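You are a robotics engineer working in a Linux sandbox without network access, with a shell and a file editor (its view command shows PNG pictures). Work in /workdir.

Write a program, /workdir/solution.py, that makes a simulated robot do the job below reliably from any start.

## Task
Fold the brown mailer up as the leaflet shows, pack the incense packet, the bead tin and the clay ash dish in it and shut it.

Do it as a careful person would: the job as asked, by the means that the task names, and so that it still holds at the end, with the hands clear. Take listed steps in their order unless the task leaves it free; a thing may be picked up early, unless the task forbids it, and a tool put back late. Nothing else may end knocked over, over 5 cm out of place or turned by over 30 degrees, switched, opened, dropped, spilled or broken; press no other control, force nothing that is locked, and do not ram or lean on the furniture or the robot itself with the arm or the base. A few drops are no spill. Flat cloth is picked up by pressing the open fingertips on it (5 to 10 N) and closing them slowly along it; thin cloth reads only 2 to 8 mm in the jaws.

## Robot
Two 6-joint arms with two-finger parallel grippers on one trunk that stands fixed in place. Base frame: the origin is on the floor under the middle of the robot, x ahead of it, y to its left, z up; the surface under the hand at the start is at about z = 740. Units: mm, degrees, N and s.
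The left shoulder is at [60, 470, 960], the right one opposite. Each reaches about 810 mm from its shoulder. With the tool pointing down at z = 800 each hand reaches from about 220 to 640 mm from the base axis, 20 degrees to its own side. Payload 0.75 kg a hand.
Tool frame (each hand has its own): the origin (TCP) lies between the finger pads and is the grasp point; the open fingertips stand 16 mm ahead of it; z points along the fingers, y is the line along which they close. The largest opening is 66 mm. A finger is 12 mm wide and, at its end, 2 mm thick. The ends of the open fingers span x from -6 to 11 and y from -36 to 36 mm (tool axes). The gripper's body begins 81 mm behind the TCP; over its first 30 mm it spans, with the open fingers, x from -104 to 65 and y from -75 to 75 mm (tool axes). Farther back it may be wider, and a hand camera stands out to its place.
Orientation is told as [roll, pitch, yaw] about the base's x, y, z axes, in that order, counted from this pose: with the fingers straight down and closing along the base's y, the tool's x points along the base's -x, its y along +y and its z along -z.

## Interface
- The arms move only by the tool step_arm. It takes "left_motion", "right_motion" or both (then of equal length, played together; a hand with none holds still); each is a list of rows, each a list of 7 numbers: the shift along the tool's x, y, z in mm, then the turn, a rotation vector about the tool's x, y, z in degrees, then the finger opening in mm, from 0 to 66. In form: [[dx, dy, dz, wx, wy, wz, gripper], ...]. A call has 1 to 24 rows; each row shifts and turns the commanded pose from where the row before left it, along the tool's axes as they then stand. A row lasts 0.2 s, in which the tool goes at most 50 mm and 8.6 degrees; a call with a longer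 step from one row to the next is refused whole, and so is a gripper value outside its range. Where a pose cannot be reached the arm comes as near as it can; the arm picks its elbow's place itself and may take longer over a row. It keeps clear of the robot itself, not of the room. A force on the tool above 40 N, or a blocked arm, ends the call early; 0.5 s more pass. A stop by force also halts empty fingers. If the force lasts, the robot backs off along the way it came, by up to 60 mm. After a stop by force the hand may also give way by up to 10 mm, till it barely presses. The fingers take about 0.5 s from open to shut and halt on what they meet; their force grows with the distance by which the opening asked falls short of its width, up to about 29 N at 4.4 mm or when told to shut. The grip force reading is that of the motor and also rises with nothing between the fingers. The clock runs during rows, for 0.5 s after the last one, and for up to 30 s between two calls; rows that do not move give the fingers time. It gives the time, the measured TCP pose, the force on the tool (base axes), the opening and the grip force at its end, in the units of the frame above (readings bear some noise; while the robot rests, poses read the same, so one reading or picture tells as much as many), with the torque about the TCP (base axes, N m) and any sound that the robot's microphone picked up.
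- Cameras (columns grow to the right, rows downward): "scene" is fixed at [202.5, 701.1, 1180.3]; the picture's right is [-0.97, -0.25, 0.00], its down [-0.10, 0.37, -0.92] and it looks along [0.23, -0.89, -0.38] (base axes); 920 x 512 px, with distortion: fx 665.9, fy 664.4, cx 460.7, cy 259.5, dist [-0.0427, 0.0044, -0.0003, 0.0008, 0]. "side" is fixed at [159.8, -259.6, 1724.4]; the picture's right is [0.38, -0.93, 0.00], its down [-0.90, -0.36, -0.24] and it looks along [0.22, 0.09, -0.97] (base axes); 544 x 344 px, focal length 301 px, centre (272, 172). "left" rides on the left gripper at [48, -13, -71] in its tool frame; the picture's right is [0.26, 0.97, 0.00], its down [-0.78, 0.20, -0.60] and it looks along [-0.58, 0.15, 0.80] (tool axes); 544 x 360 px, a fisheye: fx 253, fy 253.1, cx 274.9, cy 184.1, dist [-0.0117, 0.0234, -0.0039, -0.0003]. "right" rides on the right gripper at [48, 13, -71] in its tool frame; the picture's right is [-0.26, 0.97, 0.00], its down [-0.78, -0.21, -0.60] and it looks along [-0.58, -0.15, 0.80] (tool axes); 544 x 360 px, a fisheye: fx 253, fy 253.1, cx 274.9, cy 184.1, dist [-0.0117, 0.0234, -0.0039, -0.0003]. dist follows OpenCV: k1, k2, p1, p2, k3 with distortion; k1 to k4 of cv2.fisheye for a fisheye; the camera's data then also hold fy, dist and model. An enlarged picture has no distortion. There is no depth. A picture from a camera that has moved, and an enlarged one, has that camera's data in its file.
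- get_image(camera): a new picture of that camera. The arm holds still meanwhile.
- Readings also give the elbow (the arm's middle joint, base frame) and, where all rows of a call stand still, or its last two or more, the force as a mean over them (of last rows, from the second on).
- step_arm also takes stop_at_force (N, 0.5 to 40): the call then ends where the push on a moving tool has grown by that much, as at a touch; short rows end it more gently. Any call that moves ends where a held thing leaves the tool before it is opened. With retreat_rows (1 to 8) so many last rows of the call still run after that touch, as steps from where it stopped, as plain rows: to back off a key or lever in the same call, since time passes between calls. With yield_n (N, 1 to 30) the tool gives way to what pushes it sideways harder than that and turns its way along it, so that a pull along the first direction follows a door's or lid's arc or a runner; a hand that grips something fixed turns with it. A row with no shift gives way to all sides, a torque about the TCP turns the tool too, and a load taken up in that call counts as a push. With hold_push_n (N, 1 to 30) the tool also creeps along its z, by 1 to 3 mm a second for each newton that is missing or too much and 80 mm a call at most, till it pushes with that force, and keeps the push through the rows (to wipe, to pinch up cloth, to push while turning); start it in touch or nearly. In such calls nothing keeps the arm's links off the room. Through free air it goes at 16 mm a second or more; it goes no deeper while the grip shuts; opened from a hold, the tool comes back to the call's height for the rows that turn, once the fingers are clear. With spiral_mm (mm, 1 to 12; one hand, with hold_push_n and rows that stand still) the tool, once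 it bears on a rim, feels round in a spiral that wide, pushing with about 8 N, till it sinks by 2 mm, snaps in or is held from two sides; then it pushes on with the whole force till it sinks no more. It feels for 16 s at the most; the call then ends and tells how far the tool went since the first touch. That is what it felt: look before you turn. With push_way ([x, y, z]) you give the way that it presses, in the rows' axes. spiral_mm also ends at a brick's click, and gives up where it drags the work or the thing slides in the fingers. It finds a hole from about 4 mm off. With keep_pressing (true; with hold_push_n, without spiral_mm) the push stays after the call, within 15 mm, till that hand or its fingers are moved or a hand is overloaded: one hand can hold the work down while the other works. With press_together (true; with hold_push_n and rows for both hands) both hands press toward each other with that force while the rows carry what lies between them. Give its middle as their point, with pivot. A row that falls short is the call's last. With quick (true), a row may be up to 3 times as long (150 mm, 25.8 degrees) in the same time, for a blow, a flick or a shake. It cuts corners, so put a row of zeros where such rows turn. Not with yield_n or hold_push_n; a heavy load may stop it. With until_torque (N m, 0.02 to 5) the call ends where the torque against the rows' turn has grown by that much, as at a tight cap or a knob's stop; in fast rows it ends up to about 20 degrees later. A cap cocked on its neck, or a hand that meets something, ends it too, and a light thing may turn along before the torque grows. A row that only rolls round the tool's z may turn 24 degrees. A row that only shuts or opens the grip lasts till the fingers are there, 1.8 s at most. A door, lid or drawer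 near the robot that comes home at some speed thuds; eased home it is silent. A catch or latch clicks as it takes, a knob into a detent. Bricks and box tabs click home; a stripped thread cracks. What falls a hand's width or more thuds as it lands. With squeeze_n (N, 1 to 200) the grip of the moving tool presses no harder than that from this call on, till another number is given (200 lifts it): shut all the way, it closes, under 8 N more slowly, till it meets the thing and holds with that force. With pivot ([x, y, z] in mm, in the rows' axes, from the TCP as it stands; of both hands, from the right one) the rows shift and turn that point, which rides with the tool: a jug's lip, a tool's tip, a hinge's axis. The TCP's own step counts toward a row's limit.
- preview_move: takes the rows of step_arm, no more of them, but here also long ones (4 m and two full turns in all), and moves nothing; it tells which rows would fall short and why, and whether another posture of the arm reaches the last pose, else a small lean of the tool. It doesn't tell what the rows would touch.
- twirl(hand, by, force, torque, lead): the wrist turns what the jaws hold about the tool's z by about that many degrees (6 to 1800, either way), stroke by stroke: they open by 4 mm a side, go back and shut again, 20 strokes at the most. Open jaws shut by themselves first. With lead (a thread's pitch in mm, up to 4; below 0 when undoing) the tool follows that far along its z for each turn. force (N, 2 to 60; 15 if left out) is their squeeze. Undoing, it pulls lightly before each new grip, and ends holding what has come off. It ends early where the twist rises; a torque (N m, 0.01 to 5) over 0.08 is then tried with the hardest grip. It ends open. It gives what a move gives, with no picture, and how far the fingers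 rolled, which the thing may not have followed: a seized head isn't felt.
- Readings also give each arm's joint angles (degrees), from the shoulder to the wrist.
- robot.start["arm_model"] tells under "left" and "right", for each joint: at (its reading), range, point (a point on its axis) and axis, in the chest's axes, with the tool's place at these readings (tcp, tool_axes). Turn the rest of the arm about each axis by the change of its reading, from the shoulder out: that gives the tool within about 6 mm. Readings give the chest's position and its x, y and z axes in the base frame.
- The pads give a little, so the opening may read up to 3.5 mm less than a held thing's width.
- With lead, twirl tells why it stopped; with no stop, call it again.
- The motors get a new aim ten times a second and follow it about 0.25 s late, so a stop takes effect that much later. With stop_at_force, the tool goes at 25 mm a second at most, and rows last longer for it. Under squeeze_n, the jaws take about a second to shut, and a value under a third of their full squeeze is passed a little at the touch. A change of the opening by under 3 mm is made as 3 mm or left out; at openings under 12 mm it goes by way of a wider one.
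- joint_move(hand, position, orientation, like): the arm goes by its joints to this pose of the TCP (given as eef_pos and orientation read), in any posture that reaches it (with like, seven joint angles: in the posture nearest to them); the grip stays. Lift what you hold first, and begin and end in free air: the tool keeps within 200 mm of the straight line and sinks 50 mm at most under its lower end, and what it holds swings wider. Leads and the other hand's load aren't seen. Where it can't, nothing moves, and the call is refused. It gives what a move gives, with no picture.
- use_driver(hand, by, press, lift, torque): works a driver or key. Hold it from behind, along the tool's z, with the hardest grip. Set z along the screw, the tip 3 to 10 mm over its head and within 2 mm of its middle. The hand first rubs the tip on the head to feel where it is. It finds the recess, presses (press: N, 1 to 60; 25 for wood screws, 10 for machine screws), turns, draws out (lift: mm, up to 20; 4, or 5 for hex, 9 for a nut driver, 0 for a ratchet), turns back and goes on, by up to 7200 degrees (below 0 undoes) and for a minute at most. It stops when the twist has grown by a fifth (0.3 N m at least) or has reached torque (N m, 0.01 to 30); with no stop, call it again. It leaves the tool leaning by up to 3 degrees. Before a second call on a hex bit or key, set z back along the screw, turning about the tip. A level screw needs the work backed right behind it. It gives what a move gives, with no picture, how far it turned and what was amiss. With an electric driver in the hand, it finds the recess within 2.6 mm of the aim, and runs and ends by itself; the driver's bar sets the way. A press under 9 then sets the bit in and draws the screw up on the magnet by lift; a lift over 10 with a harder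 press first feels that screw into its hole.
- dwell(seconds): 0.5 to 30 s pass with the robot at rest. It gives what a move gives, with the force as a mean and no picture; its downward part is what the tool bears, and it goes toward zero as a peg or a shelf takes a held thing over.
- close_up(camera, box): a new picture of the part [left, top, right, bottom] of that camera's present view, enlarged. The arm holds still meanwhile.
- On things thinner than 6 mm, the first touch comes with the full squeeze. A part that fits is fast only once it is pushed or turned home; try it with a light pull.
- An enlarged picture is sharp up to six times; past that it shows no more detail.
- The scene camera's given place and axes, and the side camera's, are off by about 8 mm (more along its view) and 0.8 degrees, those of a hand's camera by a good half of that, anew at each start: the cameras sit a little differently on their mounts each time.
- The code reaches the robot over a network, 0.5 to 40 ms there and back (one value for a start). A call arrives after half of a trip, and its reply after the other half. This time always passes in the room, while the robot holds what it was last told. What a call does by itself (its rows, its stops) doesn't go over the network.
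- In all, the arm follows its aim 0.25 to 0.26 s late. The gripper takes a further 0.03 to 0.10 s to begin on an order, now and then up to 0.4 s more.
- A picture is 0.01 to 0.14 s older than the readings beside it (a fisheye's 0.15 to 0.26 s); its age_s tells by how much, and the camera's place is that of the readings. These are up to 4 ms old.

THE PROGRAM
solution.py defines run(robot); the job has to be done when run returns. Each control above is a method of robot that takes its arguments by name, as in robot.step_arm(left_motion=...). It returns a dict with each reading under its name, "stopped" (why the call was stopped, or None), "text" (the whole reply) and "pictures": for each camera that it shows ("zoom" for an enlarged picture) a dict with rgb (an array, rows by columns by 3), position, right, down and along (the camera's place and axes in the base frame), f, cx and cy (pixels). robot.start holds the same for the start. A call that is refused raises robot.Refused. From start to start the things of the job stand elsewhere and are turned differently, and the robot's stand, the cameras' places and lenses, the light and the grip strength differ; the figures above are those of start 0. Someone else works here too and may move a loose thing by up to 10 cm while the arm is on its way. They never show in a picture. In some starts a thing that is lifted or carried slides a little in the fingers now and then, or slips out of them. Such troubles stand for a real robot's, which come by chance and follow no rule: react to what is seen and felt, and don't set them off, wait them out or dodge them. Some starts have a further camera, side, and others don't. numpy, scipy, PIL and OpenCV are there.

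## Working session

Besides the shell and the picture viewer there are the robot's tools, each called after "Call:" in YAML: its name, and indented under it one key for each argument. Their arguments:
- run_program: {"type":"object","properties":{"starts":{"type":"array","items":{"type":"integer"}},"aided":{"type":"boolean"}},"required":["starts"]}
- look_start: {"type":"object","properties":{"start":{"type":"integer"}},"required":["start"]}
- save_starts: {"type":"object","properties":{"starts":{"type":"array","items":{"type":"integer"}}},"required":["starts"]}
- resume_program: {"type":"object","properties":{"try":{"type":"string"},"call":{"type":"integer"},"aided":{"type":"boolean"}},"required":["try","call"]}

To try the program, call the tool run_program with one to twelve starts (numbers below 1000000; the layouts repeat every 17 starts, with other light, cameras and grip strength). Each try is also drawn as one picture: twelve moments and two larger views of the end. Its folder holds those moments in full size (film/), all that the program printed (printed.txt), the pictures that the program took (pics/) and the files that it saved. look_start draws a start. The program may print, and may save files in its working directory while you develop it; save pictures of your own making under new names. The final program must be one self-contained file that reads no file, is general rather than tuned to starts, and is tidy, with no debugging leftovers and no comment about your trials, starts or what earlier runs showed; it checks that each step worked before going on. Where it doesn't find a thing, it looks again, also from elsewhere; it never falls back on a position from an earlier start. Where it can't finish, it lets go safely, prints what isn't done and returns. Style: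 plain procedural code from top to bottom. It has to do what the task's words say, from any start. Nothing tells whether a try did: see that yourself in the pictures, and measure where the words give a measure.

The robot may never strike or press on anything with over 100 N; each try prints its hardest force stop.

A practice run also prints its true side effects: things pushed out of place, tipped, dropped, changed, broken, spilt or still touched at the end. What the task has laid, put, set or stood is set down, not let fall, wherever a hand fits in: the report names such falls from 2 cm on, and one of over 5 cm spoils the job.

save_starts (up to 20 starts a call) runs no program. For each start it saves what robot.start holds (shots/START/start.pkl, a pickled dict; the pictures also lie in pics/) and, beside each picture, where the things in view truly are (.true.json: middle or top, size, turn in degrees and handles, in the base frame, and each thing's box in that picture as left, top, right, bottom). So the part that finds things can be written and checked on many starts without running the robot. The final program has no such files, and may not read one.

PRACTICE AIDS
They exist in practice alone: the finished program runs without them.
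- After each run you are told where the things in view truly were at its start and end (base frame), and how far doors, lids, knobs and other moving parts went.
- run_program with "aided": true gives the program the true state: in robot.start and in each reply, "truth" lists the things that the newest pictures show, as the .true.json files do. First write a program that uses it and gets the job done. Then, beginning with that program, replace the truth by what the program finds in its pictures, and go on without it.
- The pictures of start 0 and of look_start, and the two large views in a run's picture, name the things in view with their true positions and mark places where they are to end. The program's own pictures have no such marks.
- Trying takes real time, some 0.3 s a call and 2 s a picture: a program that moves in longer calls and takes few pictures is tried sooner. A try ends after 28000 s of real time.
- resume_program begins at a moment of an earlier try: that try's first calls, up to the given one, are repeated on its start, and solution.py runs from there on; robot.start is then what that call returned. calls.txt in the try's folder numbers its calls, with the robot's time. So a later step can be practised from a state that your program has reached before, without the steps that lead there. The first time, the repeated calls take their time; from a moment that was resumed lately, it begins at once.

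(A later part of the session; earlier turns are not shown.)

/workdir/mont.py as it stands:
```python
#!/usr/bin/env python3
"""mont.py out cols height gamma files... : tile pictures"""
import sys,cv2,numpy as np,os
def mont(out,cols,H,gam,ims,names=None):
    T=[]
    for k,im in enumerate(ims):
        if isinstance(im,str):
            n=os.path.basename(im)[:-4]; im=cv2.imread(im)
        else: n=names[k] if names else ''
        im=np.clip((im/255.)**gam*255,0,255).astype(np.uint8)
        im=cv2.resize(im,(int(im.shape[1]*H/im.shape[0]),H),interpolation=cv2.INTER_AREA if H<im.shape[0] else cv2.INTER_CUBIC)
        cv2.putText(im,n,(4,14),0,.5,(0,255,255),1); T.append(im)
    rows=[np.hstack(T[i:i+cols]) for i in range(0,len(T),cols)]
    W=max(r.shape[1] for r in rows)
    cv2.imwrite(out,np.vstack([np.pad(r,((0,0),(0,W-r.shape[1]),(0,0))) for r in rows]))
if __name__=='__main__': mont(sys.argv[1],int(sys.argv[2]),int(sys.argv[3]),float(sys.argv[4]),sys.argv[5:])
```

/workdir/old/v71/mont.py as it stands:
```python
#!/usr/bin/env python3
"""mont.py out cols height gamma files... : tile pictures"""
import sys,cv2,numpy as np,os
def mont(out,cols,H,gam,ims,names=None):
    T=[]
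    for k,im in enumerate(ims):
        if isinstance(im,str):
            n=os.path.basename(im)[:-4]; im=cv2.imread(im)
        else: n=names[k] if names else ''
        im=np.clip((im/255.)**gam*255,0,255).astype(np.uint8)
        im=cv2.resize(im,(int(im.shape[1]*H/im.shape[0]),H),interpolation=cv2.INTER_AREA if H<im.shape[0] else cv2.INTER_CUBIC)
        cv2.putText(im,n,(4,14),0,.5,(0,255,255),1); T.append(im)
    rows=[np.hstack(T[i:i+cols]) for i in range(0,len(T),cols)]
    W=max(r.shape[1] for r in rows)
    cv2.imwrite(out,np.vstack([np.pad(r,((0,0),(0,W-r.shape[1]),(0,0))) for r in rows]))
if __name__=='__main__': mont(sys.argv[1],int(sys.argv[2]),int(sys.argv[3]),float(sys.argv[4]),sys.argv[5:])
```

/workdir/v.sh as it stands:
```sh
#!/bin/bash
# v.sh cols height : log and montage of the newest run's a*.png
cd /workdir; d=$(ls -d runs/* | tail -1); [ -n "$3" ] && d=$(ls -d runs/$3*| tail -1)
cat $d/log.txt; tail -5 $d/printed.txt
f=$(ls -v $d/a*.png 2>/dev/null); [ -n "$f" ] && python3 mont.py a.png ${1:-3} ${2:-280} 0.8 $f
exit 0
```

```bash
cd /workdir; ./v.sh | cut -c1-220
```

```text
[416 t793] square_walls l2 0.96 [373.5  46.4 -87.4] err [-0.5  1.4  0.6] tilt 0 front=90/90 back=87/87
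[427 t810] stand_outer_wall l2 0.97 [375.1  46.5 -87.4] err [1.1 0.5 0.6] tilt 0 
[431 t815] stand_outer_wall l2 0.97 [375.   46.5 -87.4] err [1.  0.5 0.6] tilt 0 lo=51
down l aim [-75.  -8.   4.] at [-76.6  -4.3   5.1] rot 0.7 F [-3.8 -1.6  4.5] g 37.4 1.9
   a1 front=89 back=87 lo=88 lt=44 li=105 lfe=89 lbe=89 rfe=87 rbe=85
clamped l aim [-90.  -8.   4.] at [-84.1  -7.6   4.2] rot 1.2 F [7.4 4.1 8. ] g 26.6 10.6
   a2 front=89 back=87 lo=90 lt=24 li=134 lfe=90 lbe=90 rfe=87 rbe=85
   [449] STOP stopped in row 10 (left hand): the held thing left the tool; the commanded pose is now the measured one
!! [452] Not yet done: roll and lock the left side (the tabs of the left side did not click home)
[461 t872] roll_sides l2 0.94 [371.6  50.1 -85.8] err [-0.4  1.1  0.2] tilt 0 front=90/89 back=87/87 lo=51/52
[465 t878] square_walls l2 0.95 [371.2  50.6 -85.8] err [-0.8  1.6  0.2] tilt 0 front=89/89 back=87/87
[475 t894] stand_outer_wall l2 0.96 [372.2  51.9 -85.8] err [0.2 0.9 0.2] tilt 0 
[479 t899] stand_outer_wall l2 0.96 [372.4  51.9 -85.7] err [0.4 0.9 0.3] tilt 0 lo=51
down l aim [-75.  -8.   4.] at [-76.7  -6.4   5.1] rot 0.5 F [-3.5 -1.2  4. ] g 37.2 0.9
   a3 front=89 back=87 lo=88 lt=41 li=108 lfe=89 lbe=89 rfe=87 rbe=85
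clamped l aim [-90.  -8.   4.] at [-85.   -9.4   4.3] rot 0.8 F [10.3  5.4  5.1] g 26.4 10.3
   a4 front=89 lo=90 lt=25 li=134 lfe=90 lbe=90 ri=14 rfe=87 rbe=85
!! [499] Not yet done: roll and lock the left side (the tabs of the left side did not click home)
[508 t954] roll_sides l2 0.95 [364.   60.  -82.4] err [-1.   1.   0.6] tilt 0 front=89/89 back=86/86 lo=52/52
[512 t960] square_walls l2 0.96 [364.3  60.  -82.4] err [-0.7  1.   0.6] tilt 0 front=89/89 back=86/86
[522 t976] stand_outer_wall l2 0.96 [364.7  60.1 -82.3] err [-0.3  1.1  0.7] tilt 0 
[526 t981] stand_outer_wall l2 0.96 [364.8  60.1 -82.2] err [-0.2  1.1  0.8] tilt 0 lo=52
down l aim [-75.  -8.   4.] at [-76.7  -6.2   4.8] rot 0.4 F [-5.7 -1.6  7.6] g 37.2 0.5
   a5 front=89 back=88 lo=88 lt=41 li=108 lfe=89 lbe=89 rfe=87 rbe=85
clamped l aim [-90.  -8.   4.] at [-84.4  -8.5   4.4] rot 1.1 F [9.2 3.5 6.2] g 26.6 10.8
   a6 front=89 lo=90 lt=25 li=134 lfe=90 lbe=90 ri=14 rfe=87 rbe=85
!! [547] Not yet done: roll and lock the left side (the tabs of the left side did not click home)
   [548] STOP stopped in row 11 (right hand): the force on the tool passed its limit at 40 N (the readings are from after th
[557 t1038] roll_sides l2 0.94 [362.   50.9 -78.4] err [0.  0.9 0.6] tilt 0 front=89/89 back=86/86 lo=52/52
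FAILED roll and lock its sides Failed('could not roll and lock the left side')
Traceback (most recent call last):
  File "/workdir/dev.py", line 85, in stages
    try: f(job)
         ~^^^^^
  File "/workdir/steps.py", line 257, in roll_sides
    persist(job, "roll and lock the %s side" % hand, [hand + " outer", "front", "back"], lock_side, hand)
    ~~~~~~~^^^^^^^^^^^^^^^^^^^^^^^^^^^^^^^^^^^^^^^^^^^^^^^^^^^^^^^^^^^^^^^^^^^^^^^^^^^^^^^^^^^^^^^^^^^^^^
  File "/workdir/steps.py", line 16, in persist
    raise Failed("could not " + what)
core.Failed: could not roll and lock the left side

== mark fail call 557 t 1037.9 cpu 11
Not yet done: roll and lock the left side (the tabs of the left side did not click home)
Not yet done: roll and lock the left side (the tabs of the left side did not click home)
Not yet done: roll and lock the left side (the tabs of the left side did not click home)
FAILED roll and lock its sides could not roll and lock the left side
```

```bash
cd /workdir; ls; wc -l core.py box.py see.py route.py fit.py work.py pack.py steps.py; cat solution.py; cat dev.py
```

```text
__pycache__
a.png
b.png
blank_raw.png
box.py
build.py
calfit.pkl
chk.py
clear.py
core.py
dev.py
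ed.py
final.py
fingcams.pkl
fit.py
lib.py
lint.py
lk.py
m_scene.png
m_side.png
mock.py
mont.py
o1.txt
o2.txt
old
pack.py
pics
plot.py
route.py
runs
see.py
shots
solution.py
start0
steps.py
stiff.py
t1.py
t10.py
t11.py
t12.py
t2.py
t3.py
t4.py
t5.py
t5b.py
t6.py
t7.py
t8.py
t9.py
tr.py
v.sh
vis.py
work.py
  534 core.py
   44 box.py
   99 see.py
  146 route.py
  203 fit.py
  559 work.py
  223 pack.py
  298 steps.py
 2106 total
import sys; sys.path.insert(0,'/workdir')
from dev import *
def run(robot):
    job=resume(robot,'073_start3','fail');job.angles.update({'left outer':52,'left top':32,'left inner':73,'left back ear':88})
    k=[0]
    def ex(t):
        if t in('front','back','down','clamped'): k[0]+=1;show(job,'left',t);peek(job,(-40,0,50),110,'a%d'%k[0])
    set_probe(job,ex)
    stages(job,4,5)
import sys,pickle,os,glob,time,builtins,traceback
import core,box,see,route,fit,work,pack,steps
from steps import *
MODS=[sys.modules[m] for m in('core','box','see','route','fit','work','pack','steps')]
np.set_printoptions(precision=1,suppress=True,linewidth=220)
_log=[None];ROB=[None]
def print(*a,**k):
    if _log[0] is None: _log[0]=open('log.txt','a')
    builtins.print(*a,**k,file=_log[0],flush=True)
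def _both(*a,**k):
    print('!! [%d]'%ROB[0].n,*a,**k);builtins.print(*a,**k)
for m in MODS: m.print=_both
class Rob:
    def __init__(s,r,n=0): s.r=r;s.n=n;s.start=r.start;s.Refused=r.Refused;s.last=r.start;s.T={};s.Tn={};ROB[0]=s
    def __getattr__(s,k):
        f=getattr(s.r,k)
        def g(**kw):
            o=f(**kw);s.n+=1;s.last=o
            if k in('get_image','close_up'):
                for t in o.get('truth',[]): s.T[t['name']]=t;s.Tn[t['name']]=s.n
            for l in o['text'].split('\n'):
                if 'sound' in l.lower() or 'click' in l or 'thud' in l or 'crack' in l: print('   [%d]'%s.n,l[:200])
            if k=='step_arm' and ('short' in o['text'] or 'reach' in o['text']): print('   [%d] SHORT'%s.n,[l[:200] for l in o['text'].split('\n') if 'short' in l or 'reach' in l])
            if o.get('stopped'): print('   [%d] STOP'%s.n,o['stopped'][:110])
            return o
        return g
    def recent(s,back=8): return {k:t for k,t in s.T.items() if s.Tn[k]>s.n-back}
def mark(job,name):
    r=job.robot;job.robot=None;v=job.views;pb=job.__dict__.pop('probe',None)
    job.views=[SimpleNamespace(**{k:x for k,x in vars(w).items() if k!='camera'}) for w in v]
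    pickle.dump((r.n,job),open('mark_%s.pkl'%name,'wb'));job.robot=r;job.views=v;job.probe=pb
    print('== mark',name,'call',r.n,'t',job.reply['time'],'cpu %.0f'%time.process_time())
def resume(robot,run,name):
    n,job=pickle.load(open(glob.glob('/workdir/runs/%s*/mark_%s.pkl'%(run,name))[0],'rb'))
    job.firm.add('base')
    for a in job.arm.values(): a.__dict__.setdefault('astray',0.)
    job.robot=Rob(robot,n);set_probe(job);return job
def W(job,p): return job.origin+job.frame@np.array(p,float)
def show(job,h,tag=''):
    p,R=tip_pose(job,h);a,A=aim_pose(job,h);r=job.reply
    print(tag,h[0],'aim',job.frame.T@(a-job.origin),'at',job.frame.T@(p-job.origin),'rot %.1f'%np.linalg.norm(turn_vector(A.T@R)),'F',job.frame.T@r[h+'_wrist_force'],'g',r[h+'_opening'],r[h+'_grip_force'])
LONG={'front':'front wall','back':'back wall','lid':'lid','flap':'tuck flap'}
for h in SIDE: LONG.update({h+' outer':h+' outer wall',h+' top':h+' wall top',h+' inner':h+' inner wall',h+' wing':h+' lid wing',h+' front ear':h+' front ear',h+' back ear':h+' back ear'})
def true_angles(T): return {k:T['brown mailer '+v]['now'] for k,v in LONG.items() if 'brown mailer '+v in T}
def sn(k): return k if ' ' not in k else ''.join(w[0] for w in k.split())
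def brief(a): return ' '.join('%s=%.0f'%(sn(k),v) for k,v in a.items() if abs(v)>2.5)
def true_lie(T):
    m=T.get('brown mailer');return None if m is None else np.array([*m['centre'][:2],m['yaw']],float)
def peek(job,P,rad,name,cam='scene'):
    pic=job.fixed[cam];P=W(job,P);c=project(pic,P);s=pic['f']*rad/((P-pic['position'])@pic['along']);H,Wd=pic['rgb'].shape[:2]
    r=job.robot.close_up(camera=cam,box=[int(b) for b in [max(0,c[0]-s*Wd/H),max(0,c[1]-s),min(Wd,c[0]+s*Wd/H),min(H,c[1]+s)]])
    cv2.imwrite(name+'.png',r['pictures']['zoom']['rgb'][:,:,::-1]);print('  ',name,brief(true_angles(job.robot.recent(1))));return r
def set_probe(job,extra=None):
    def pr(t):
        r=job.robot
        if extra: extra(t)
        if not isinstance(t,tuple): return
        if t[0]=='seen':
            th=t[1];T=r.recent(1)
            print('   [%d] seen'%r.n,th.name,th.place[:2],'%.2f'%th.score,*(['err',th.place[:2]-T[th.name]['centre'][:2],'%.0f'%((th.yaw-T[th.name]['yaw']+90)%180-90)] if th.name in T else []))
        elif t[0]=='things': print('   ',[(k,v.place[:2],round(float(v.score),2)) for k,v in t[1].items()])
        elif t[0]=='look':
            _,hand,unsure,found,share,sights=t;T=r.recent(3*len(sights)+2);A=true_angles(T);tl=true_lie(T);F=dict(zip(HINGES,found[3:]))
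            who=(['-']+[f.name for f in traceback.extract_stack() if f.filename.endswith('steps.py') and f.name not in('persist','folded','run')])[-1]
            print('[%d t%.0f] %s %s%d %.2f'%(r.n,job.reply['time'],who,hand[0],len(sights),share),found[:3],*(['err',found[:3]-tl,'tilt',T['brown mailer']['tilt']] if tl is not None else []),
                  ' '.join('%s=%.0f'%(sn(k),F[k])+('/%.0f'%A[k] if k in A else '') for k in HINGES if k in unsure or k in A and abs(A[k]-F[k])>9))
            pickle.dump(dict(who=who,cams=[s.camera for s in sights],hands=[s.hands for s in sights],prior=np.r_[job.lie,[job.angles.get(k,0) for k in HINGES]],firm=set(job.firm),unsure=unsure,found=found,share=share,true=tl,angles=A),open('look_%04d.pkl'%r.n,'wb'))
        elif t[0]=='dragged':
            tl=true_lie(r.recent(20));print('   [%d] dragged'%r.n,t[1],*(['err',t[1]-tl] if tl is not None else []))
        elif t[0]=='packed':
            T=r.recent(10);print('   [%d]'%r.n,*t[:3],'%.2f'%t[3],*[(n[:4],job.frame.T@(np.array(T[n]['centre'])-job.origin),round((T[n]['yaw']-job.lie[2])%180),T[n]['tilt']) for n in SIZES if n in T])
        elif t[0] in('level','set'): print('   [%d]'%r.n,t[0],*['%.2f'%x for x in t[1:]])
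    job.probe=pr
_new_sight=fit.new_sight
def _ns(camera,hands):
    s=_new_sight(camera,hands);s.hands=hands;return s
fit.new_sight=_ns
_play=core.play
def play(job,paths,**k):
    try: return _play(job,paths,**k)
    finally: pickle.dump((job.robot.n,[f.name for f in traceback.extract_stack() if '/workdir/' in f.filename][2:-1],{h:(job.frame.T@(aim_pose(job,h)[0]-job.origin),job.frame.T@(tip_pose(job,h)[0]-job.origin),job.frame.T@job.reply[h+'_wrist_force'],job.frame.T@job.reply[h+'_wrist_torque'],job.reply[h+'_opening'],job.reply[h+'_grip_force']) for h in SIDE} if job.frame is not None else None),open('trace.pkl','ab'))
for m in MODS: m.play=play
def stages(job,first=0,last=99):
    for k,(what,f) in list(enumerate(STAGES))[first:last]:
        try: f(job)
        except (Failed,job.robot.Refused) as e:
            print('FAILED',what,repr(e));print(traceback.format_exc(limit=-4));mark(job,'fail');give_up(job);builtins.print('FAILED',what,e);return
        mark(job,f.__name__)
    builtins.print('DONE')
def fresh(robot):
    robot=Rob(robot);job=new_job(robot);job.fixed=robot.start['pictures'];set_probe(job);return job
```

```bash
cd /workdir; cat core.py box.py
```

```text
import re
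from collections import defaultdict
from types import SimpleNamespace

import cv2
import numpy as np
from scipy.ndimage import gaussian_filter1d
from scipy.optimize import least_squares
from scipy.spatial import cKDTree
from scipy.spatial.transform import Rotation

TABLE = 740.0
CARD = 2.9
TIP = np.array([2.8, 0, 16.0])
SIDE = {"left": -1, "right": 1}
OTHER = {"left": "right", "right": "left"}
X, Y, Z = np.eye(3)
UPRIGHT = np.diag([-1.0, 1, -1])


class Failed(Exception):
    """A step of the job could not be done."""


class Slipped(Failed):
    """The thing that was being carried has left the fingers."""


# ---------------------------------------------------------------- geometry

def sin(degrees):
    return np.sin(np.radians(degrees))


def cos(degrees):
    return np.cos(np.radians(degrees))


def unit(v):
    return np.asarray(v, float) / np.linalg.norm(v)


def turn(axis, degrees=1.0):
    """Rotation matrix for a turn about an axis, or for a rotation vector in degrees."""
    return cv2.Rodrigues(np.asarray(axis, float) * np.radians(degrees))[0]


def turn_vector(R):
    return Rotation.from_matrix(R).as_rotvec(degrees=True)


def axes(along, closing):
    """Tool axes with the fingers pointing one way and closing, as nearly as can be, another."""
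    z = unit(along)
    y = unit(closing - z * np.dot(closing, z))
    return np.c_[np.cross(y, z), y, z]


# ---------------------------------------------------------------- the arms

def forward(hand, q):
    """TCP, tool axes and the places of the joints for six joint angles."""
    s = SIDE[hand]
    R, p = turn(s * Z, q[0]), np.array([60, -470.0 * s, 960])
    places = [p]
    for axis, angle, link in ((Y, q[1], [59.55, 0, 300]), (Y, q[2], [0, 0, 300]), (s * Z, q[3], [0, 0, 0]),
                              (Y, q[4], [0, 0, 0]), (s * Z, q[5], [0, 0, 199.75])):
        R = R @ turn(axis, angle)
        p = p + R @ link
        places.append(p)
    return p, R, places


def inverse(hand, p, R):
    """Joint angles for a pose of the TCP; None where it lies out of reach."""
    s = SIDE[hand]
    wrist = p - 199.75 * R[:, 2] - [60, -470.0 * s, 960]
    upper, crook = np.hypot(59.55, 300), np.degrees(np.arctan2(59.55, 300))
    c = (wrist @ wrist - upper ** 2 - 300 ** 2) / (600 * upper)
    if abs(c) >= 1:
        return None
    bend = np.degrees(np.arccos(c))
    waist = np.degrees(np.arctan2(wrist[1], wrist[0]))
    shoulder = np.degrees(np.arctan2(np.hypot(*wrist[:2]), wrist[2])
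                          - np.arctan2(300 * sin(bend), upper + 300 * cos(bend))) - crook
    W = (turn(Z, waist) @ turn(Y, shoulder + bend + crook)).T @ R
    roll, pitch, spin = np.degrees([np.arctan2(W[1, 2], W[0, 2]), np.arccos(np.clip(W[2, 2], -1, 1)),
                                    np.arctan2(W[2, 1], -W[2, 0])])
    return np.array([s * waist, shoulder, bend + crook, s * roll, pitch, s * spin])


def discomfort(q):
    """By how many degrees an arm's joints lie outside the ranges in which it works well."""
    if q is None:
        return 1000
    return np.sum(np.maximum([-170, -100, 40, -130, 20, -166] - q, 0) + np.maximum(q - [170, 64, 172, 130, 120, 166], 0))


def weight_torques(hand, q):
    """Torques in N m that the arm's own weight puts on the shoulder and on the elbow."""
    _, R, places = forward(hand, q)
    shoulder, elbow, wrist = places[:3]
    out = turn(SIDE[hand] * Z, q[0])[:, 0] * 9.81 / 1000
    outer = 0.4 * (0.6 * elbow + 0.4 * wrist) + 0.25 * (0.15 * elbow + 0.85 * wrist) + 0.75 * (wrist + 95 * R[:, 2])
    return np.array([(outer - 1.4 * shoulder + 0.544 * (elbow - shoulder)) @ out, (outer - 1.4 * elbow) @ out])


def reading_error(hand, q, fit):
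    """How far the joints truly stand from their readings: a fixed part and the sag under weight."""
    error = fit[:6].copy()
    error[1:3] += fit[6:8] * weight_torques(hand, q)
    return error


def read_pose(reply, hand):
    R = Rotation.from_euler("xyz", reply[hand + "_orientation"], degrees=True).as_matrix() @ UPRIGHT
    return np.array(reply[hand + "_eef_pos"], float), R


def read_joints(job, hand):
    q = inverse(hand, *read_pose(job.reply, hand))
    return np.delete(job.reply[hand + "_joint angles"], 2) if q is None else q


def true_joints(job, hand):
    q = read_joints(job, hand)
    return q + reading_error(hand, q, job.arm[hand].fit)


def tip_pose(job, hand):
    """Where the point midway between the fingertips truly is, with the tool's axes."""
    p, R, _ = forward(hand, true_joints(job, hand))
    return p + R @ TIP, R


def tip_joints(hand, tip, R):
    return inverse(hand, tip - R @ TIP, R)


def new_job(robot):
    job = SimpleNamespace(robot=robot, reply=robot.start, arm={}, holds={}, views=[], lies=[], lie=None, origin=None,
                          frame=None, angles=defaultdict(float), firm={"base"}, things={}, table_views=[],
                          carrying=False, clicks=0)
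    for hand in SIDE:
        fit = np.zeros(14)
        fit[7] = -0.1
        job.arm[hand] = SimpleNamespace(fit=fit, sent=read_pose(robot.start, hand), grip=66.0, way=np.zeros(6),
                                        bias=np.zeros(6), drift=np.zeros(6), push=NO_PUSH, astray=0.0)
        job.arm[hand].aim = true_joints(job, hand)
        job.arm[hand].anchor = job.arm[hand].aim.copy()
    return job


SHORTFALL = r"(left|right) hand out of reach.*?row (\d+).*?short by ([\d.]+) mm and ([\d.]+)"
JOINT_RANGE = [-173, -103, 4, -173, -103, -173], [173, 69, 177, 173, 124, 173]
NO_PUSH = np.zeros(3)
SOFTNESS = np.array([0.74, 0.2, 0.26, 1.1, 0.6, 4.0])
FRICTION = np.array([0.28, 0.65, 0.42, 0.12, 0.1, 0.28])


def lead(hand, q, way):
    """By how much the joints' commands must lead them against friction and weight."""
    ahead = FRICTION * way
    ahead[1:3] += np.array([-0.2, 0.2]) - np.array([0.12, 0.0]) * (weight_torques(hand, q) - 6)
    return ahead


def push_lead(hand, q, push):
    """By how much the soft joints' commands must lead them for the fingertips to push with a force."""
    if not np.any(push):
        return np.zeros(6)
    tips = np.array([p + R @ TIP for p, R, _ in (forward(hand, q + 0.01 * e) for e in np.eye(7, 6))])
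    return SOFTNESS * ((tips[:6] - tips[6]) @ push) / np.radians(10)


def command_rows(arm, hand, path):
    """Rows of step_arm that take the true joints along a path of (joints, opening, push)."""
    rows, arm.trail = [], []
    for q, grip, push in path:
        moves = np.abs(q - arm.anchor) > 0.04
        arm.way = np.where(moves, np.sign(q - arm.anchor), arm.way)
        arm.anchor = np.where(moves, q, arm.anchor)
        arm.drift = arm.drift * np.exp(-np.abs(q - arm.aim).max() / 15)
        p, R, _ = forward(hand, np.clip(q - reading_error(hand, q, arm.fit) + lead(hand, q, arm.way)
                                        + push_lead(hand, q, push) + arm.bias + arm.drift, *JOINT_RANGE))
        p0, R0 = arm.sent
        shift, swing = R0.T @ (p - p0), turn_vector(R0.T @ R)
        share = min(1, 49.5 / (np.linalg.norm(shift) + 1e-9), 8.5 / (np.linalg.norm(swing) + 1e-9))
        rows.append([*map(float, shift * share), *map(float, swing * share), float(grip)])
        arm.sent = (p0 + R0 @ shift * share, R0 @ turn(swing * share))
        arm.trail.append(arm.sent)
        arm.aim, arm.grip, arm.push = q, grip, push
    return rows


def learn_lead(job, hand):
    """With the hand at rest in free air, take up what is left between its aim and its place."""
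    arm, q = job.arm[hand], true_joints(job, hand)
    miss = np.clip(arm.aim - q, -1.5, 1.5)
    arm.bias += 0.15 * (miss + arm.drift)
    arm.drift = 0.85 * (miss + arm.drift)
    arm.aim, arm.anchor = q, q.copy()


def play(job, paths, **options):
    """Run joint paths of one or both hands together.

    A call ends early at a row that falls short, and where card springs out from between the fingers; the latter
    also slackens both arms. Such a call is taken up again.
    """
    while any(paths.values()):
        count = min(24, max(map(len, paths.values())))
        paths = {hand: path + (path[-1:] or [held_row(job, hand)]) * (count - len(path)) for hand, path in paths.items()}
        motions = {hand + "_motion": command_rows(job.arm[hand], hand, path[:count]) for hand, path in paths.items()}
        job.reply = job.robot.step_arm(**motions, **options)
        job.clicks += job.reply["text"].count("click")
        options.pop("squeeze_n", None)
        stopped = job.reply["stopped"]
        if stopped:
            for hand, arm in job.arm.items():
                arm.sent, arm.astray = read_pose(job.reply, hand), 0.0
            if job.carrying or "left the tool" not in stopped:
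                take_stock(job)
                raise (Slipped if "left the tool" in stopped else Failed)("a move was stopped: " + stopped)
            row = re.search(r"row (\d+)", stopped)
            done = int(row[1]) if row else count
            paths = {hand: paths[hand][done - 1:] + paths[hand][-1:] if hand in paths else [] for hand in SIDE}
            continue
        for hand, row, mm, degrees in re.findall(SHORTFALL, job.reply["text"]):
            count = int(row)
            job.arm[hand].astray += float(mm) + float(degrees) + 0.1
        for hand in paths:
            job.arm[hand].sent = job.arm[hand].trail[count - 1]
        for hand in paths:
            if job.arm[hand].astray > 16:
                job.arm[hand].sent, job.arm[hand].astray = read_pose(job.reply, hand), 1.0
                take_stock(job)
                raise Failed("the %s hand fell short of its place" % hand)
        paths = {hand: path[count:] for hand, path in paths.items()}


def take_stock(job):
    """Let each hand's aim be the place where it has come to a halt."""
    for hand, arm in job.arm.items():
        arm.aim, arm.anchor, arm.push = true_joints(job, hand), true_joints(job, hand), NO_PUSH


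def settle(job, hand):
    """End a way through free air. After a row that fell short the commanded pose is uncertain, so set it afresh."""
    arm = job.arm[hand]
    if arm.astray:
        angles = Rotation.from_matrix(arm.sent[1] @ UPRIGHT).as_euler("xyz", degrees=True)
        try:
            job.reply = job.robot.joint_move(hand=hand, position=arm.sent[0].tolist(), orientation=angles.tolist(),
                                             like=list(map(float, job.reply[hand + "_joint angles"])))
            arm.astray = 0.0
        except job.robot.Refused:
            return
    learn_lead(job, hand)


def held_row(job, hand):
    arm = job.arm[hand]
    return arm.aim, arm.grip, arm.push


def aim_pose(job, hand):
    p, R, _ = forward(hand, job.arm[hand].aim)
    return p + R @ TIP, R


def line_path(job, hand, stations, step=25.0):
    """Joint path that takes the fingertips straight through stations of (tip, axes, opening[, push])."""
    (p0, R0), push0, path = aim_pose(job, hand), job.arm[hand].push, []
    for p, R, grip, *push in stations:
        swing, push = turn_vector(R0.T @ R), push[0] if push else NO_PUSH
        count = int(max(np.linalg.norm(p - p0) / step, np.linalg.norm(swing) / min(6.0, step / 2.5),
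                        np.linalg.norm(push - push0) / 5)) + 1
        for share in np.arange(1, count + 1) / count:
            q = tip_joints(hand, p0 + (p - p0) * share, R0 @ turn(swing * share))
            if q is None:
                raise Failed("the %s hand does not reach" % hand)
            q[5] += 360 * round(((path[-1][0] if path else job.arm[hand].aim)[5] - q[5]) / 360)
            path.append((q, grip, push0 + (push - push0) * share))
        p0, R0, push0 = p, R, push
    return path


def joint_path(hand, q0, q1, grip):
    """Joint path for a long way through free air."""
    for count in range(1, 90):
        way = np.linspace(q0, q1, count + 1)
        poses = [forward(hand, q) for q in way]
        if np.abs(q1 - q0).max() < 11 * count and all(
                np.linalg.norm(a[0] - b[0]) < 42 and np.linalg.norm(turn_vector(a[1].T @ b[1])) < 7.5
                for a, b in zip(poses, poses[1:])):
            break
    return [(q, grip, NO_PUSH) for q in way[1:]]


def arrive(job, hand, path):
    """End a path through free air exactly: stop a little short in every joint, then creep up by the readings."""
    arm, (goal, grip, _) = job.arm[hand], path[-1]
    came = ([arm.aim] + [row[0] for row in path])[-2]
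    way = np.where(np.abs(goal - came) > 0.5, np.sign(goal - came), np.sign(goal - arm.aim))
    short = goal - 0.5 * way
    play(job, {hand: path[:-1] + [(short - 0.3 * way, grip, NO_PUSH), (short, grip, NO_PUSH)]})
    for share in (0.75, 1, 1):
        learn_lead(job, hand)
        rest = np.maximum((goal - arm.aim) * way, 0)
        if rest.max() < 0.1:
            break
        play(job, {hand: [(arm.aim + share * rest * way, grip, NO_PUSH)]})
    learn_lead(job, hand)


# ---------------------------------------------------------------- pictures

def project(camera, points):
    """Pixels of points of the base frame."""
    d = np.asarray(points, float) - camera["position"]
    x, y, z = d @ camera["right"], d @ camera["down"], d @ camera["along"]
    k = camera.get("dist")
    if camera.get("model") == "fisheye":
        r = np.hypot(x, y) + 1e-9
        t = np.arctan2(r, z)
        t2 = np.minimum(t * t, 3)
        scale = t * (1 + t2 * (k[0] + t2 * (k[1] + t2 * (k[2] + t2 * k[3])))) / r
        u, v = x * scale, y * scale
    else:
        u, v = x / np.maximum(z, 1), y / np.maximum(z, 1)
        if k is not None:
            r2 = np.minimum(u * u + v * v, 2)
            scale = 1 + r2 * (k[0] + r2 * (k[1] + r2 * k[4]))
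            u, v = (u * scale + 2 * k[2] * u * v + k[3] * (r2 + 2 * u * u),
                    v * scale + k[2] * (r2 + 2 * v * v) + 2 * k[3] * u * v)
    return np.stack([camera["f"] * u + camera["cx"], camera.get("fy", camera["f"]) * v + camera["cy"]], -1)


def camera_axes(camera):
    return np.c_[camera["right"], camera["down"], camera["along"]]


def placed(camera, position, R):
    return {**camera, "position": position, "right": R[:, 0], "down": R[:, 1], "along": R[:, 2]}


def nudged(camera, change):
    """The camera shifted by three numbers in mm and turned by three in degrees."""
    return placed(camera, camera["position"] + change[:3], turn(change[3:]) @ camera_axes(camera))


def sample(image, pixels):
    """Values of a one-channel image between its pixels; zero outside it."""
    flat = pixels.reshape(-1, 2).astype(np.float32)
    grid = np.pad(flat, ((0, -len(flat) % 1024), (0, 0))).reshape(-1, 1024, 2)
    return cv2.remap(image, grid[..., 0], grid[..., 1], cv2.INTER_LINEAR).ravel()[:len(flat)].reshape(pixels.shape[:-1])


def camera_pose(view, fit):
    """Where a hand's camera truly was, given the fit of that arm's joints and of the camera's mount."""
    p, R, _ = forward(view.hand, view.q + reading_error(view.hand, view.q, fit))
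    return p + R @ (view.mount + fit[8:11]), R @ turn(fit[11:]) @ view.mount_axes


def hand_view(job, hand):
    """A new picture of a hand's camera, placed where the camera truly is."""
    picture = job.robot.get_image(camera=hand)["pictures"][hand]
    p, R = read_pose(job.reply, hand)
    view = SimpleNamespace(hand=hand, q=read_joints(job, hand), mount=R.T @ (picture["position"] - p),
                           mount_axes=R.T @ camera_axes(picture))
    view.camera = placed(picture, *camera_pose(view, job.arm[hand].fit))
    return view


# ---------------------------------------------------------------- the flat blank in pictures

OUTLINE = [[(0, -106), (5, -107), (9, -110.5), (11, -116.9), (90.5, -116.9), (90.5, -115.3), (114.6, -113.1),
            (139.5, -99.4), (139.5, -60), (135.3, -56.2)],
           [(139, -55.3), (157, -55.3), (157, -51.3), (223.4, -48.4), (223.4, -40)],
           [(223.4, -17), (223.4, 17)],
           [(223.4, 40), (223.4, 48.4), (157, 51.3), (157, 55.3), (139, 55.3)],
           [(135.3, 56.2), (139.5, 60), (139.5, 99.4), (114.6, 113.1), (98, 114.6)],
           [(101.6, 125.4), (109.4, 130.7), (120.3, 142.6), (128.2, 152.3), (135.9, 163.2), (135.9, 195.3),
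            (82.8, 214.1), (82.8, 221)],
           [(77.5, 223), (77.5, 256), (75.5, 265), (71, 272), (64, 276.4), (55.5, 277.8), (0, 277.8)]]
CREASES = [[(0, -54), (88, -54)], [(0, 54), (88, 54)], [(0, 117), (80, 117)], [(0, 220.5), (76, 220.5)],
           [(93.2, -14), (93.2, 14)], [(93.2, 42), (93.2, 50)], [(93.2, -50), (93.2, -42)], [(160, -48), (160, 48)],
           [(86.6, 19), (86.6, 37)], [(86.6, -37), (86.6, -19)], [(90, -112), (90, -60)], [(90, 60), (90, 112)],
           [(82, 124), (82, 210)]]


def blank_marks():
    """Points along the flat blank's rim and creases, with their outward normals and a flag for creases."""
    marks = []
    for crease, lines in enumerate((OUTLINE, CREASES)):
        for line in lines:
            for a, b in zip(np.array(line, float), line[1:]):
                count, (dx, dy) = int(round(np.linalg.norm(b - a) / 4)), unit(b - a)
                for k in range(count):
                    x, y = a + (b - a) * (k + 0.5) / count
                    marks += [[s * x, y, CARD, s * dy, -dx, 0, crease] for s in (1, -1)]
    marks = np.array(marks)
    return marks[:, :3], marks[:, 3:6], marks[:, 6] > 0


def tones(camera):
    """A tone that is higher on wood than on card, the log brightness, and where either can be trusted."""
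    log = np.log(cv2.GaussianBlur(camera["rgb"].astype(np.float32), (0, 0), 0.7) + 3)
    hue, light = 3.1 * log[..., 1] - log[..., 2] - 1.5 * log[..., 0], log[..., 1]
    good = ((log[..., 0] - log[..., 2] > 0.3) & (light > np.percentile(light, 80) - 1)).astype(np.uint8)
    good = cv2.morphologyEx(good, cv2.MORPH_CLOSE, np.ones((5, 5), np.uint8))
    return hue, light, cv2.erode(good, np.ones((5, 5), np.uint8), borderValue=0).astype(np.float32)


def match_blank(camera, origin, frame, doubt=1.0):
    """Move a camera till the flat blank's model fits its picture.

    Gives the moved camera, the information matrix of its pose and the share of the marks that were found.
    """
    hue, light, good = tones(camera)
    points, normals, crease = blank_marks()
    width = np.where(np.abs(points[:, 0]) == 160, 4.5, 2.4)
    points, normals = points @ frame.T + origin, normals @ frame.T
    points[~crease & (np.sum(normals * (camera["position"] - points), 1) > 0), 2] -= CARD

    def marks_seen(change):
        moved = nudged(camera, change)
        at = project(moved, points)
        along = project(moved, points + np.cross(normals, Z)) - at
        along /= np.linalg.norm(along, axis=1)[:, None]
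        across = np.c_[-along[:, 1], along[:, 0]]
        scale = np.sum(across * (project(moved, points + normals) - at), 1)
        return at, along, across * np.sign(scale)[:, None], np.abs(scale)

    smooth = cv2.GaussianBlur(hue * good, (0, 0), 3) / (cv2.GaussianBlur(good, (0, 0), 3) + 1e-3)
    slopes = [np.clip(cv2.Sobel(smooth, -1, *way) / 8, -0.01, 0.01) * good for way in ((1, 0), (0, 1))]
    across = marks_seen(np.zeros(6))[2][~crease]
    random, spread = np.random.default_rng(0), np.array([8, 8, 6, 3, 3, 3]) * doubt
    tried = random.normal(size=(400, 6)) * spread
    for shrink in (0.4, 0.25, 0.15, 0.1, 0.05):
        at = np.array([project(nudged(camera, change), points[~crease]) for change in tried])
        score = np.sum(sample(slopes[0], at) * across[:, 0] + sample(slopes[1], at) * across[:, 1], 1)
        best = tried[np.argsort(-score)[:12]]
        tried = np.r_[best, np.repeat(best, 14, 0) + random.normal(size=(168, 6)) * spread * shrink]
    change, offsets, index = best[0], np.arange(-30, 30.1, 0.5), np.arange(len(points))
    prior = np.diag(1 / np.array([15, 15, 15, 6, 6, 6.0]) ** 2)
    for reach in (8, 6, 5, 4, 3, 2.5, 2.5):
        at, along, across, scale = marks_seen(change)
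        grid = (at[:, None, None] + offsets[None, :, None, None] * across[:, None, None]
                + np.arange(-3, 4, 1.5)[None, None, :, None] * along[:, None, None])
        clear = cv2.erode((sample(good, grid).min(2) > 0.9).astype(np.uint8), np.ones((1, 13), np.uint8)) > 0
        answer = gaussian_filter1d(sample(hue, grid).mean(2), 3.5, order=1) / 0.005
        profile, sigmas = sample(light, grid).mean(2), np.round(np.clip(width * scale * 2, 2, 14))
        for sigma in np.unique(sigmas[crease]):
            these = crease & (sigmas == sigma)
            answer[these] = gaussian_filter1d(profile[these], sigma, order=2) * sigma ** 2 / 0.018
        distance, weight = nearest_peaks(np.where(clear & (np.abs(offsets) <= reach + 1), answer, 0), offsets, reach)
        slope = np.stack([np.sum((project(nudged(camera, change + e * 0.01), points) - at) * across, 1) * 100
                          for e in np.eye(6)], 1)
        step, information, trust = robust_step(slope, distance, weight, max(1.5, reach / 2.5), prior, change)
        change = change + step
    return nudged(camera, change), information, trust.sum() / max(60, clear[index, 60].sum())


def nearest_peaks(answer, offsets, reach):
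    """For each row of answers, the offset of a strong peak near the middle and a weight for it."""
    peaks = np.where((answer >= np.roll(answer, 1, 1)) & (answer >= np.roll(answer, -1, 1)), answer, 0)
    k = np.clip(np.argmax(np.minimum(peaks, 2) * np.exp(-0.5 * (offsets / reach) ** 2), 1), 1, len(offsets) - 2)
    a, b, c = (answer[np.arange(len(answer)), k + d] for d in (-1, 0, 1))
    fine = np.clip((c - a) / np.maximum(2 * (2 * b - a - c), 1e-6), -1, 1) * (offsets[1] - offsets[0])
    return offsets[k] + fine, np.clip((b - 0.3) / 0.5, 0, 1) * (a > 0) * (c > 0)


def robust_step(slope, distance, weight, scale, prior, so_far):
    """A Gauss-Newton step that gives little weight to what does not fit."""
    step = np.zeros(slope.shape[1])
    for _ in range(6):
        trust = weight / (1 + ((distance - slope @ step) / scale) ** 2) ** 2
        information = slope.T @ (slope * trust[:, None]) + prior
        step = np.linalg.solve(information, slope.T @ (trust * distance) - prior @ so_far)
    return step, information, trust


# ---------------------------------------------------------------- calibration on the flat blank

FIT_DOUBT = np.array([1.5, 1.5, 1.5, 2.5, 1.5, 2.5, 0.05, 0.08, 4, 4, 4, 0.5, 0.5, 0.5])


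def note_blank(job, view, lie, doubt):
    """Note where a hand's camera stands against the flat blank, if its picture shows it near a given lie."""
    origin, frame = lie_frame(lie)
    camera, information, view.share = match_blank(view.camera, origin, frame, doubt)
    if view.share < 0.45:
        return False
    view.position, view.axes = frame.T @ (camera["position"] - origin), frame.T @ camera_axes(camera)
    spread = 4 * np.linalg.inv(information) + np.diag([0.4, 0.4, 0.4, 0.12, 0.12, 0.12]) ** 2
    view.whiten, view.lie = np.linalg.inv(np.linalg.cholesky(spread)), len(job.lies) - 1
    job.views.append(view)
    return True


def lie_frame(lie):
    return np.array([lie[0], lie[1], TABLE]), turn(Z, lie[2])


def set_lie(job, lie):
    job.lie = np.array(lie, float)
    job.origin, job.frame = lie_frame(lie)


def calibrate(job):
    """Fit both arms' joint errors, their cameras' mounts and each lie of the blank to all views of it."""
    usual = np.zeros(14)
    usual[7] = -0.1

    def misses(x):
        fits, lies = {"left": x[:14], "right": x[14:28]}, x[28:].reshape(-1, 3)
        out = [(fit - usual) / FIT_DOUBT for fit in fits.values()] + [(lies - job.lies).ravel() / 30]
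        for view in job.views:
            (p, R), (origin, frame) = camera_pose(view, fits[view.hand]), lie_frame(lies[view.lie])
            miss = view.whiten @ np.r_[p - origin - frame @ view.position, turn_vector(R @ (frame @ view.axes).T)]
            out.append(miss / (1 + miss @ miss / 25) ** 0.35)
        return np.concatenate(out)

    x = least_squares(misses, np.r_[job.arm["left"].fit, job.arm["right"].fit, np.ravel(job.lies)],
                      ftol=1e-4, max_nfev=15).x
    for hand, fit in (("left", x[:14]), ("right", x[14:28])):
        arm = job.arm[hand]
        change = reading_error(hand, arm.aim, fit) - reading_error(hand, arm.aim, arm.fit)
        arm.fit, arm.aim, arm.anchor = fit, arm.aim + change, arm.anchor + change
    job.lies = list(x[28:].reshape(-1, 3))
    set_lie(job, job.lies[-1])
    return misses(x)
from core import *

# ---------------------------------------------------------------- the mailer

def mirrored(half):
    return half + [(-x, y) for x, y in half[::-1] if x]


def mailer_panels():
    """Each panel's parent, a point on its crease, the way it lies from there, and its outline on the flat blank."""
    panels = {"base": (None, (0, 0), (0, 0), mirrored([(93.2, -54), (93.2, 54)])),
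              "front": ("base", (0, -54), (0, -1), mirrored([(0, -106), (8, -109), (11, -117), (90, -117), (90, -54)])),
              "back": ("base", (0, 54), (0, 1), mirrored([(90, 54), (90, 117)])),
              "lid": ("back", (0, 117), (0, 1), mirrored([(82, 117), (82, 222)])),
              "flap": ("lid", (0, 222), (0, 1), mirrored([(77.5, 222), (77.5, 256), (75.5, 265), (71, 272),
                                                          (64, 276.4), (55.5, 277.8)]))}
    ear = [(90, 56.2), (135.3, 56.2), (139.5, 60), (139.5, 99.4), (114.6, 113.1), (90, 115.3)]
    for hand, s in SIDE.items():
        for name, parent, x, outline in (
                ("front ear", "front", 90, [(x, -y) for x, y in ear[::-1]]), ("back ear", "back", 90, ear),
                ("outer", "base", 93.2, [(93.2, -55.3), (156.2, -55.3), (156.2, 55.3), (93.2, 55.3)]),
                ("top", hand + " outer", 156.2, [(156.2, -51.3), (163.2, -51.3), (163.2, 51.3), (156.2, 51.3)]),
                ("inner", hand + " top", 163.2, [(163.2, -51.3), (223.4, -48.4), (223.4, 48.4), (163.2, 51.3)]),
                ("wing", "lid", 82, [(82, 120), (101.6, 125.4), (109.4, 130.7), (135.9, 163.2), (135.9, 195.3),
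                                     (82, 214.3)])):
            panels[hand + " " + name] = (parent, (s * x, 0), (s, 0), [(s * x, y) for x, y in outline[::s]])
    return panels


PANELS = mailer_panels()


def panel_poses(angles):
    """For each panel the turn and shift that take its mid-plane from the flat blank into the mailer's frame.

    The base's own angle tells how far the whole mailer has tipped back, about the foot of its back wall.
    """
    tipped = turn(-X, angles.get("base", 0))
    poses = {"base": (tipped, CARD / 2 * Z + 54 * (Y - tipped @ Y))}
    for name, (parent, point, out, _) in PANELS.items():
        if parent:
            (R, p), point, fold = poses[parent], np.r_[point, 0.0], turn([out[1], -out[0], 0], angles.get(name, 0))
            poses[name] = (R @ fold, p + R @ (point - fold @ point))
    return poses
```

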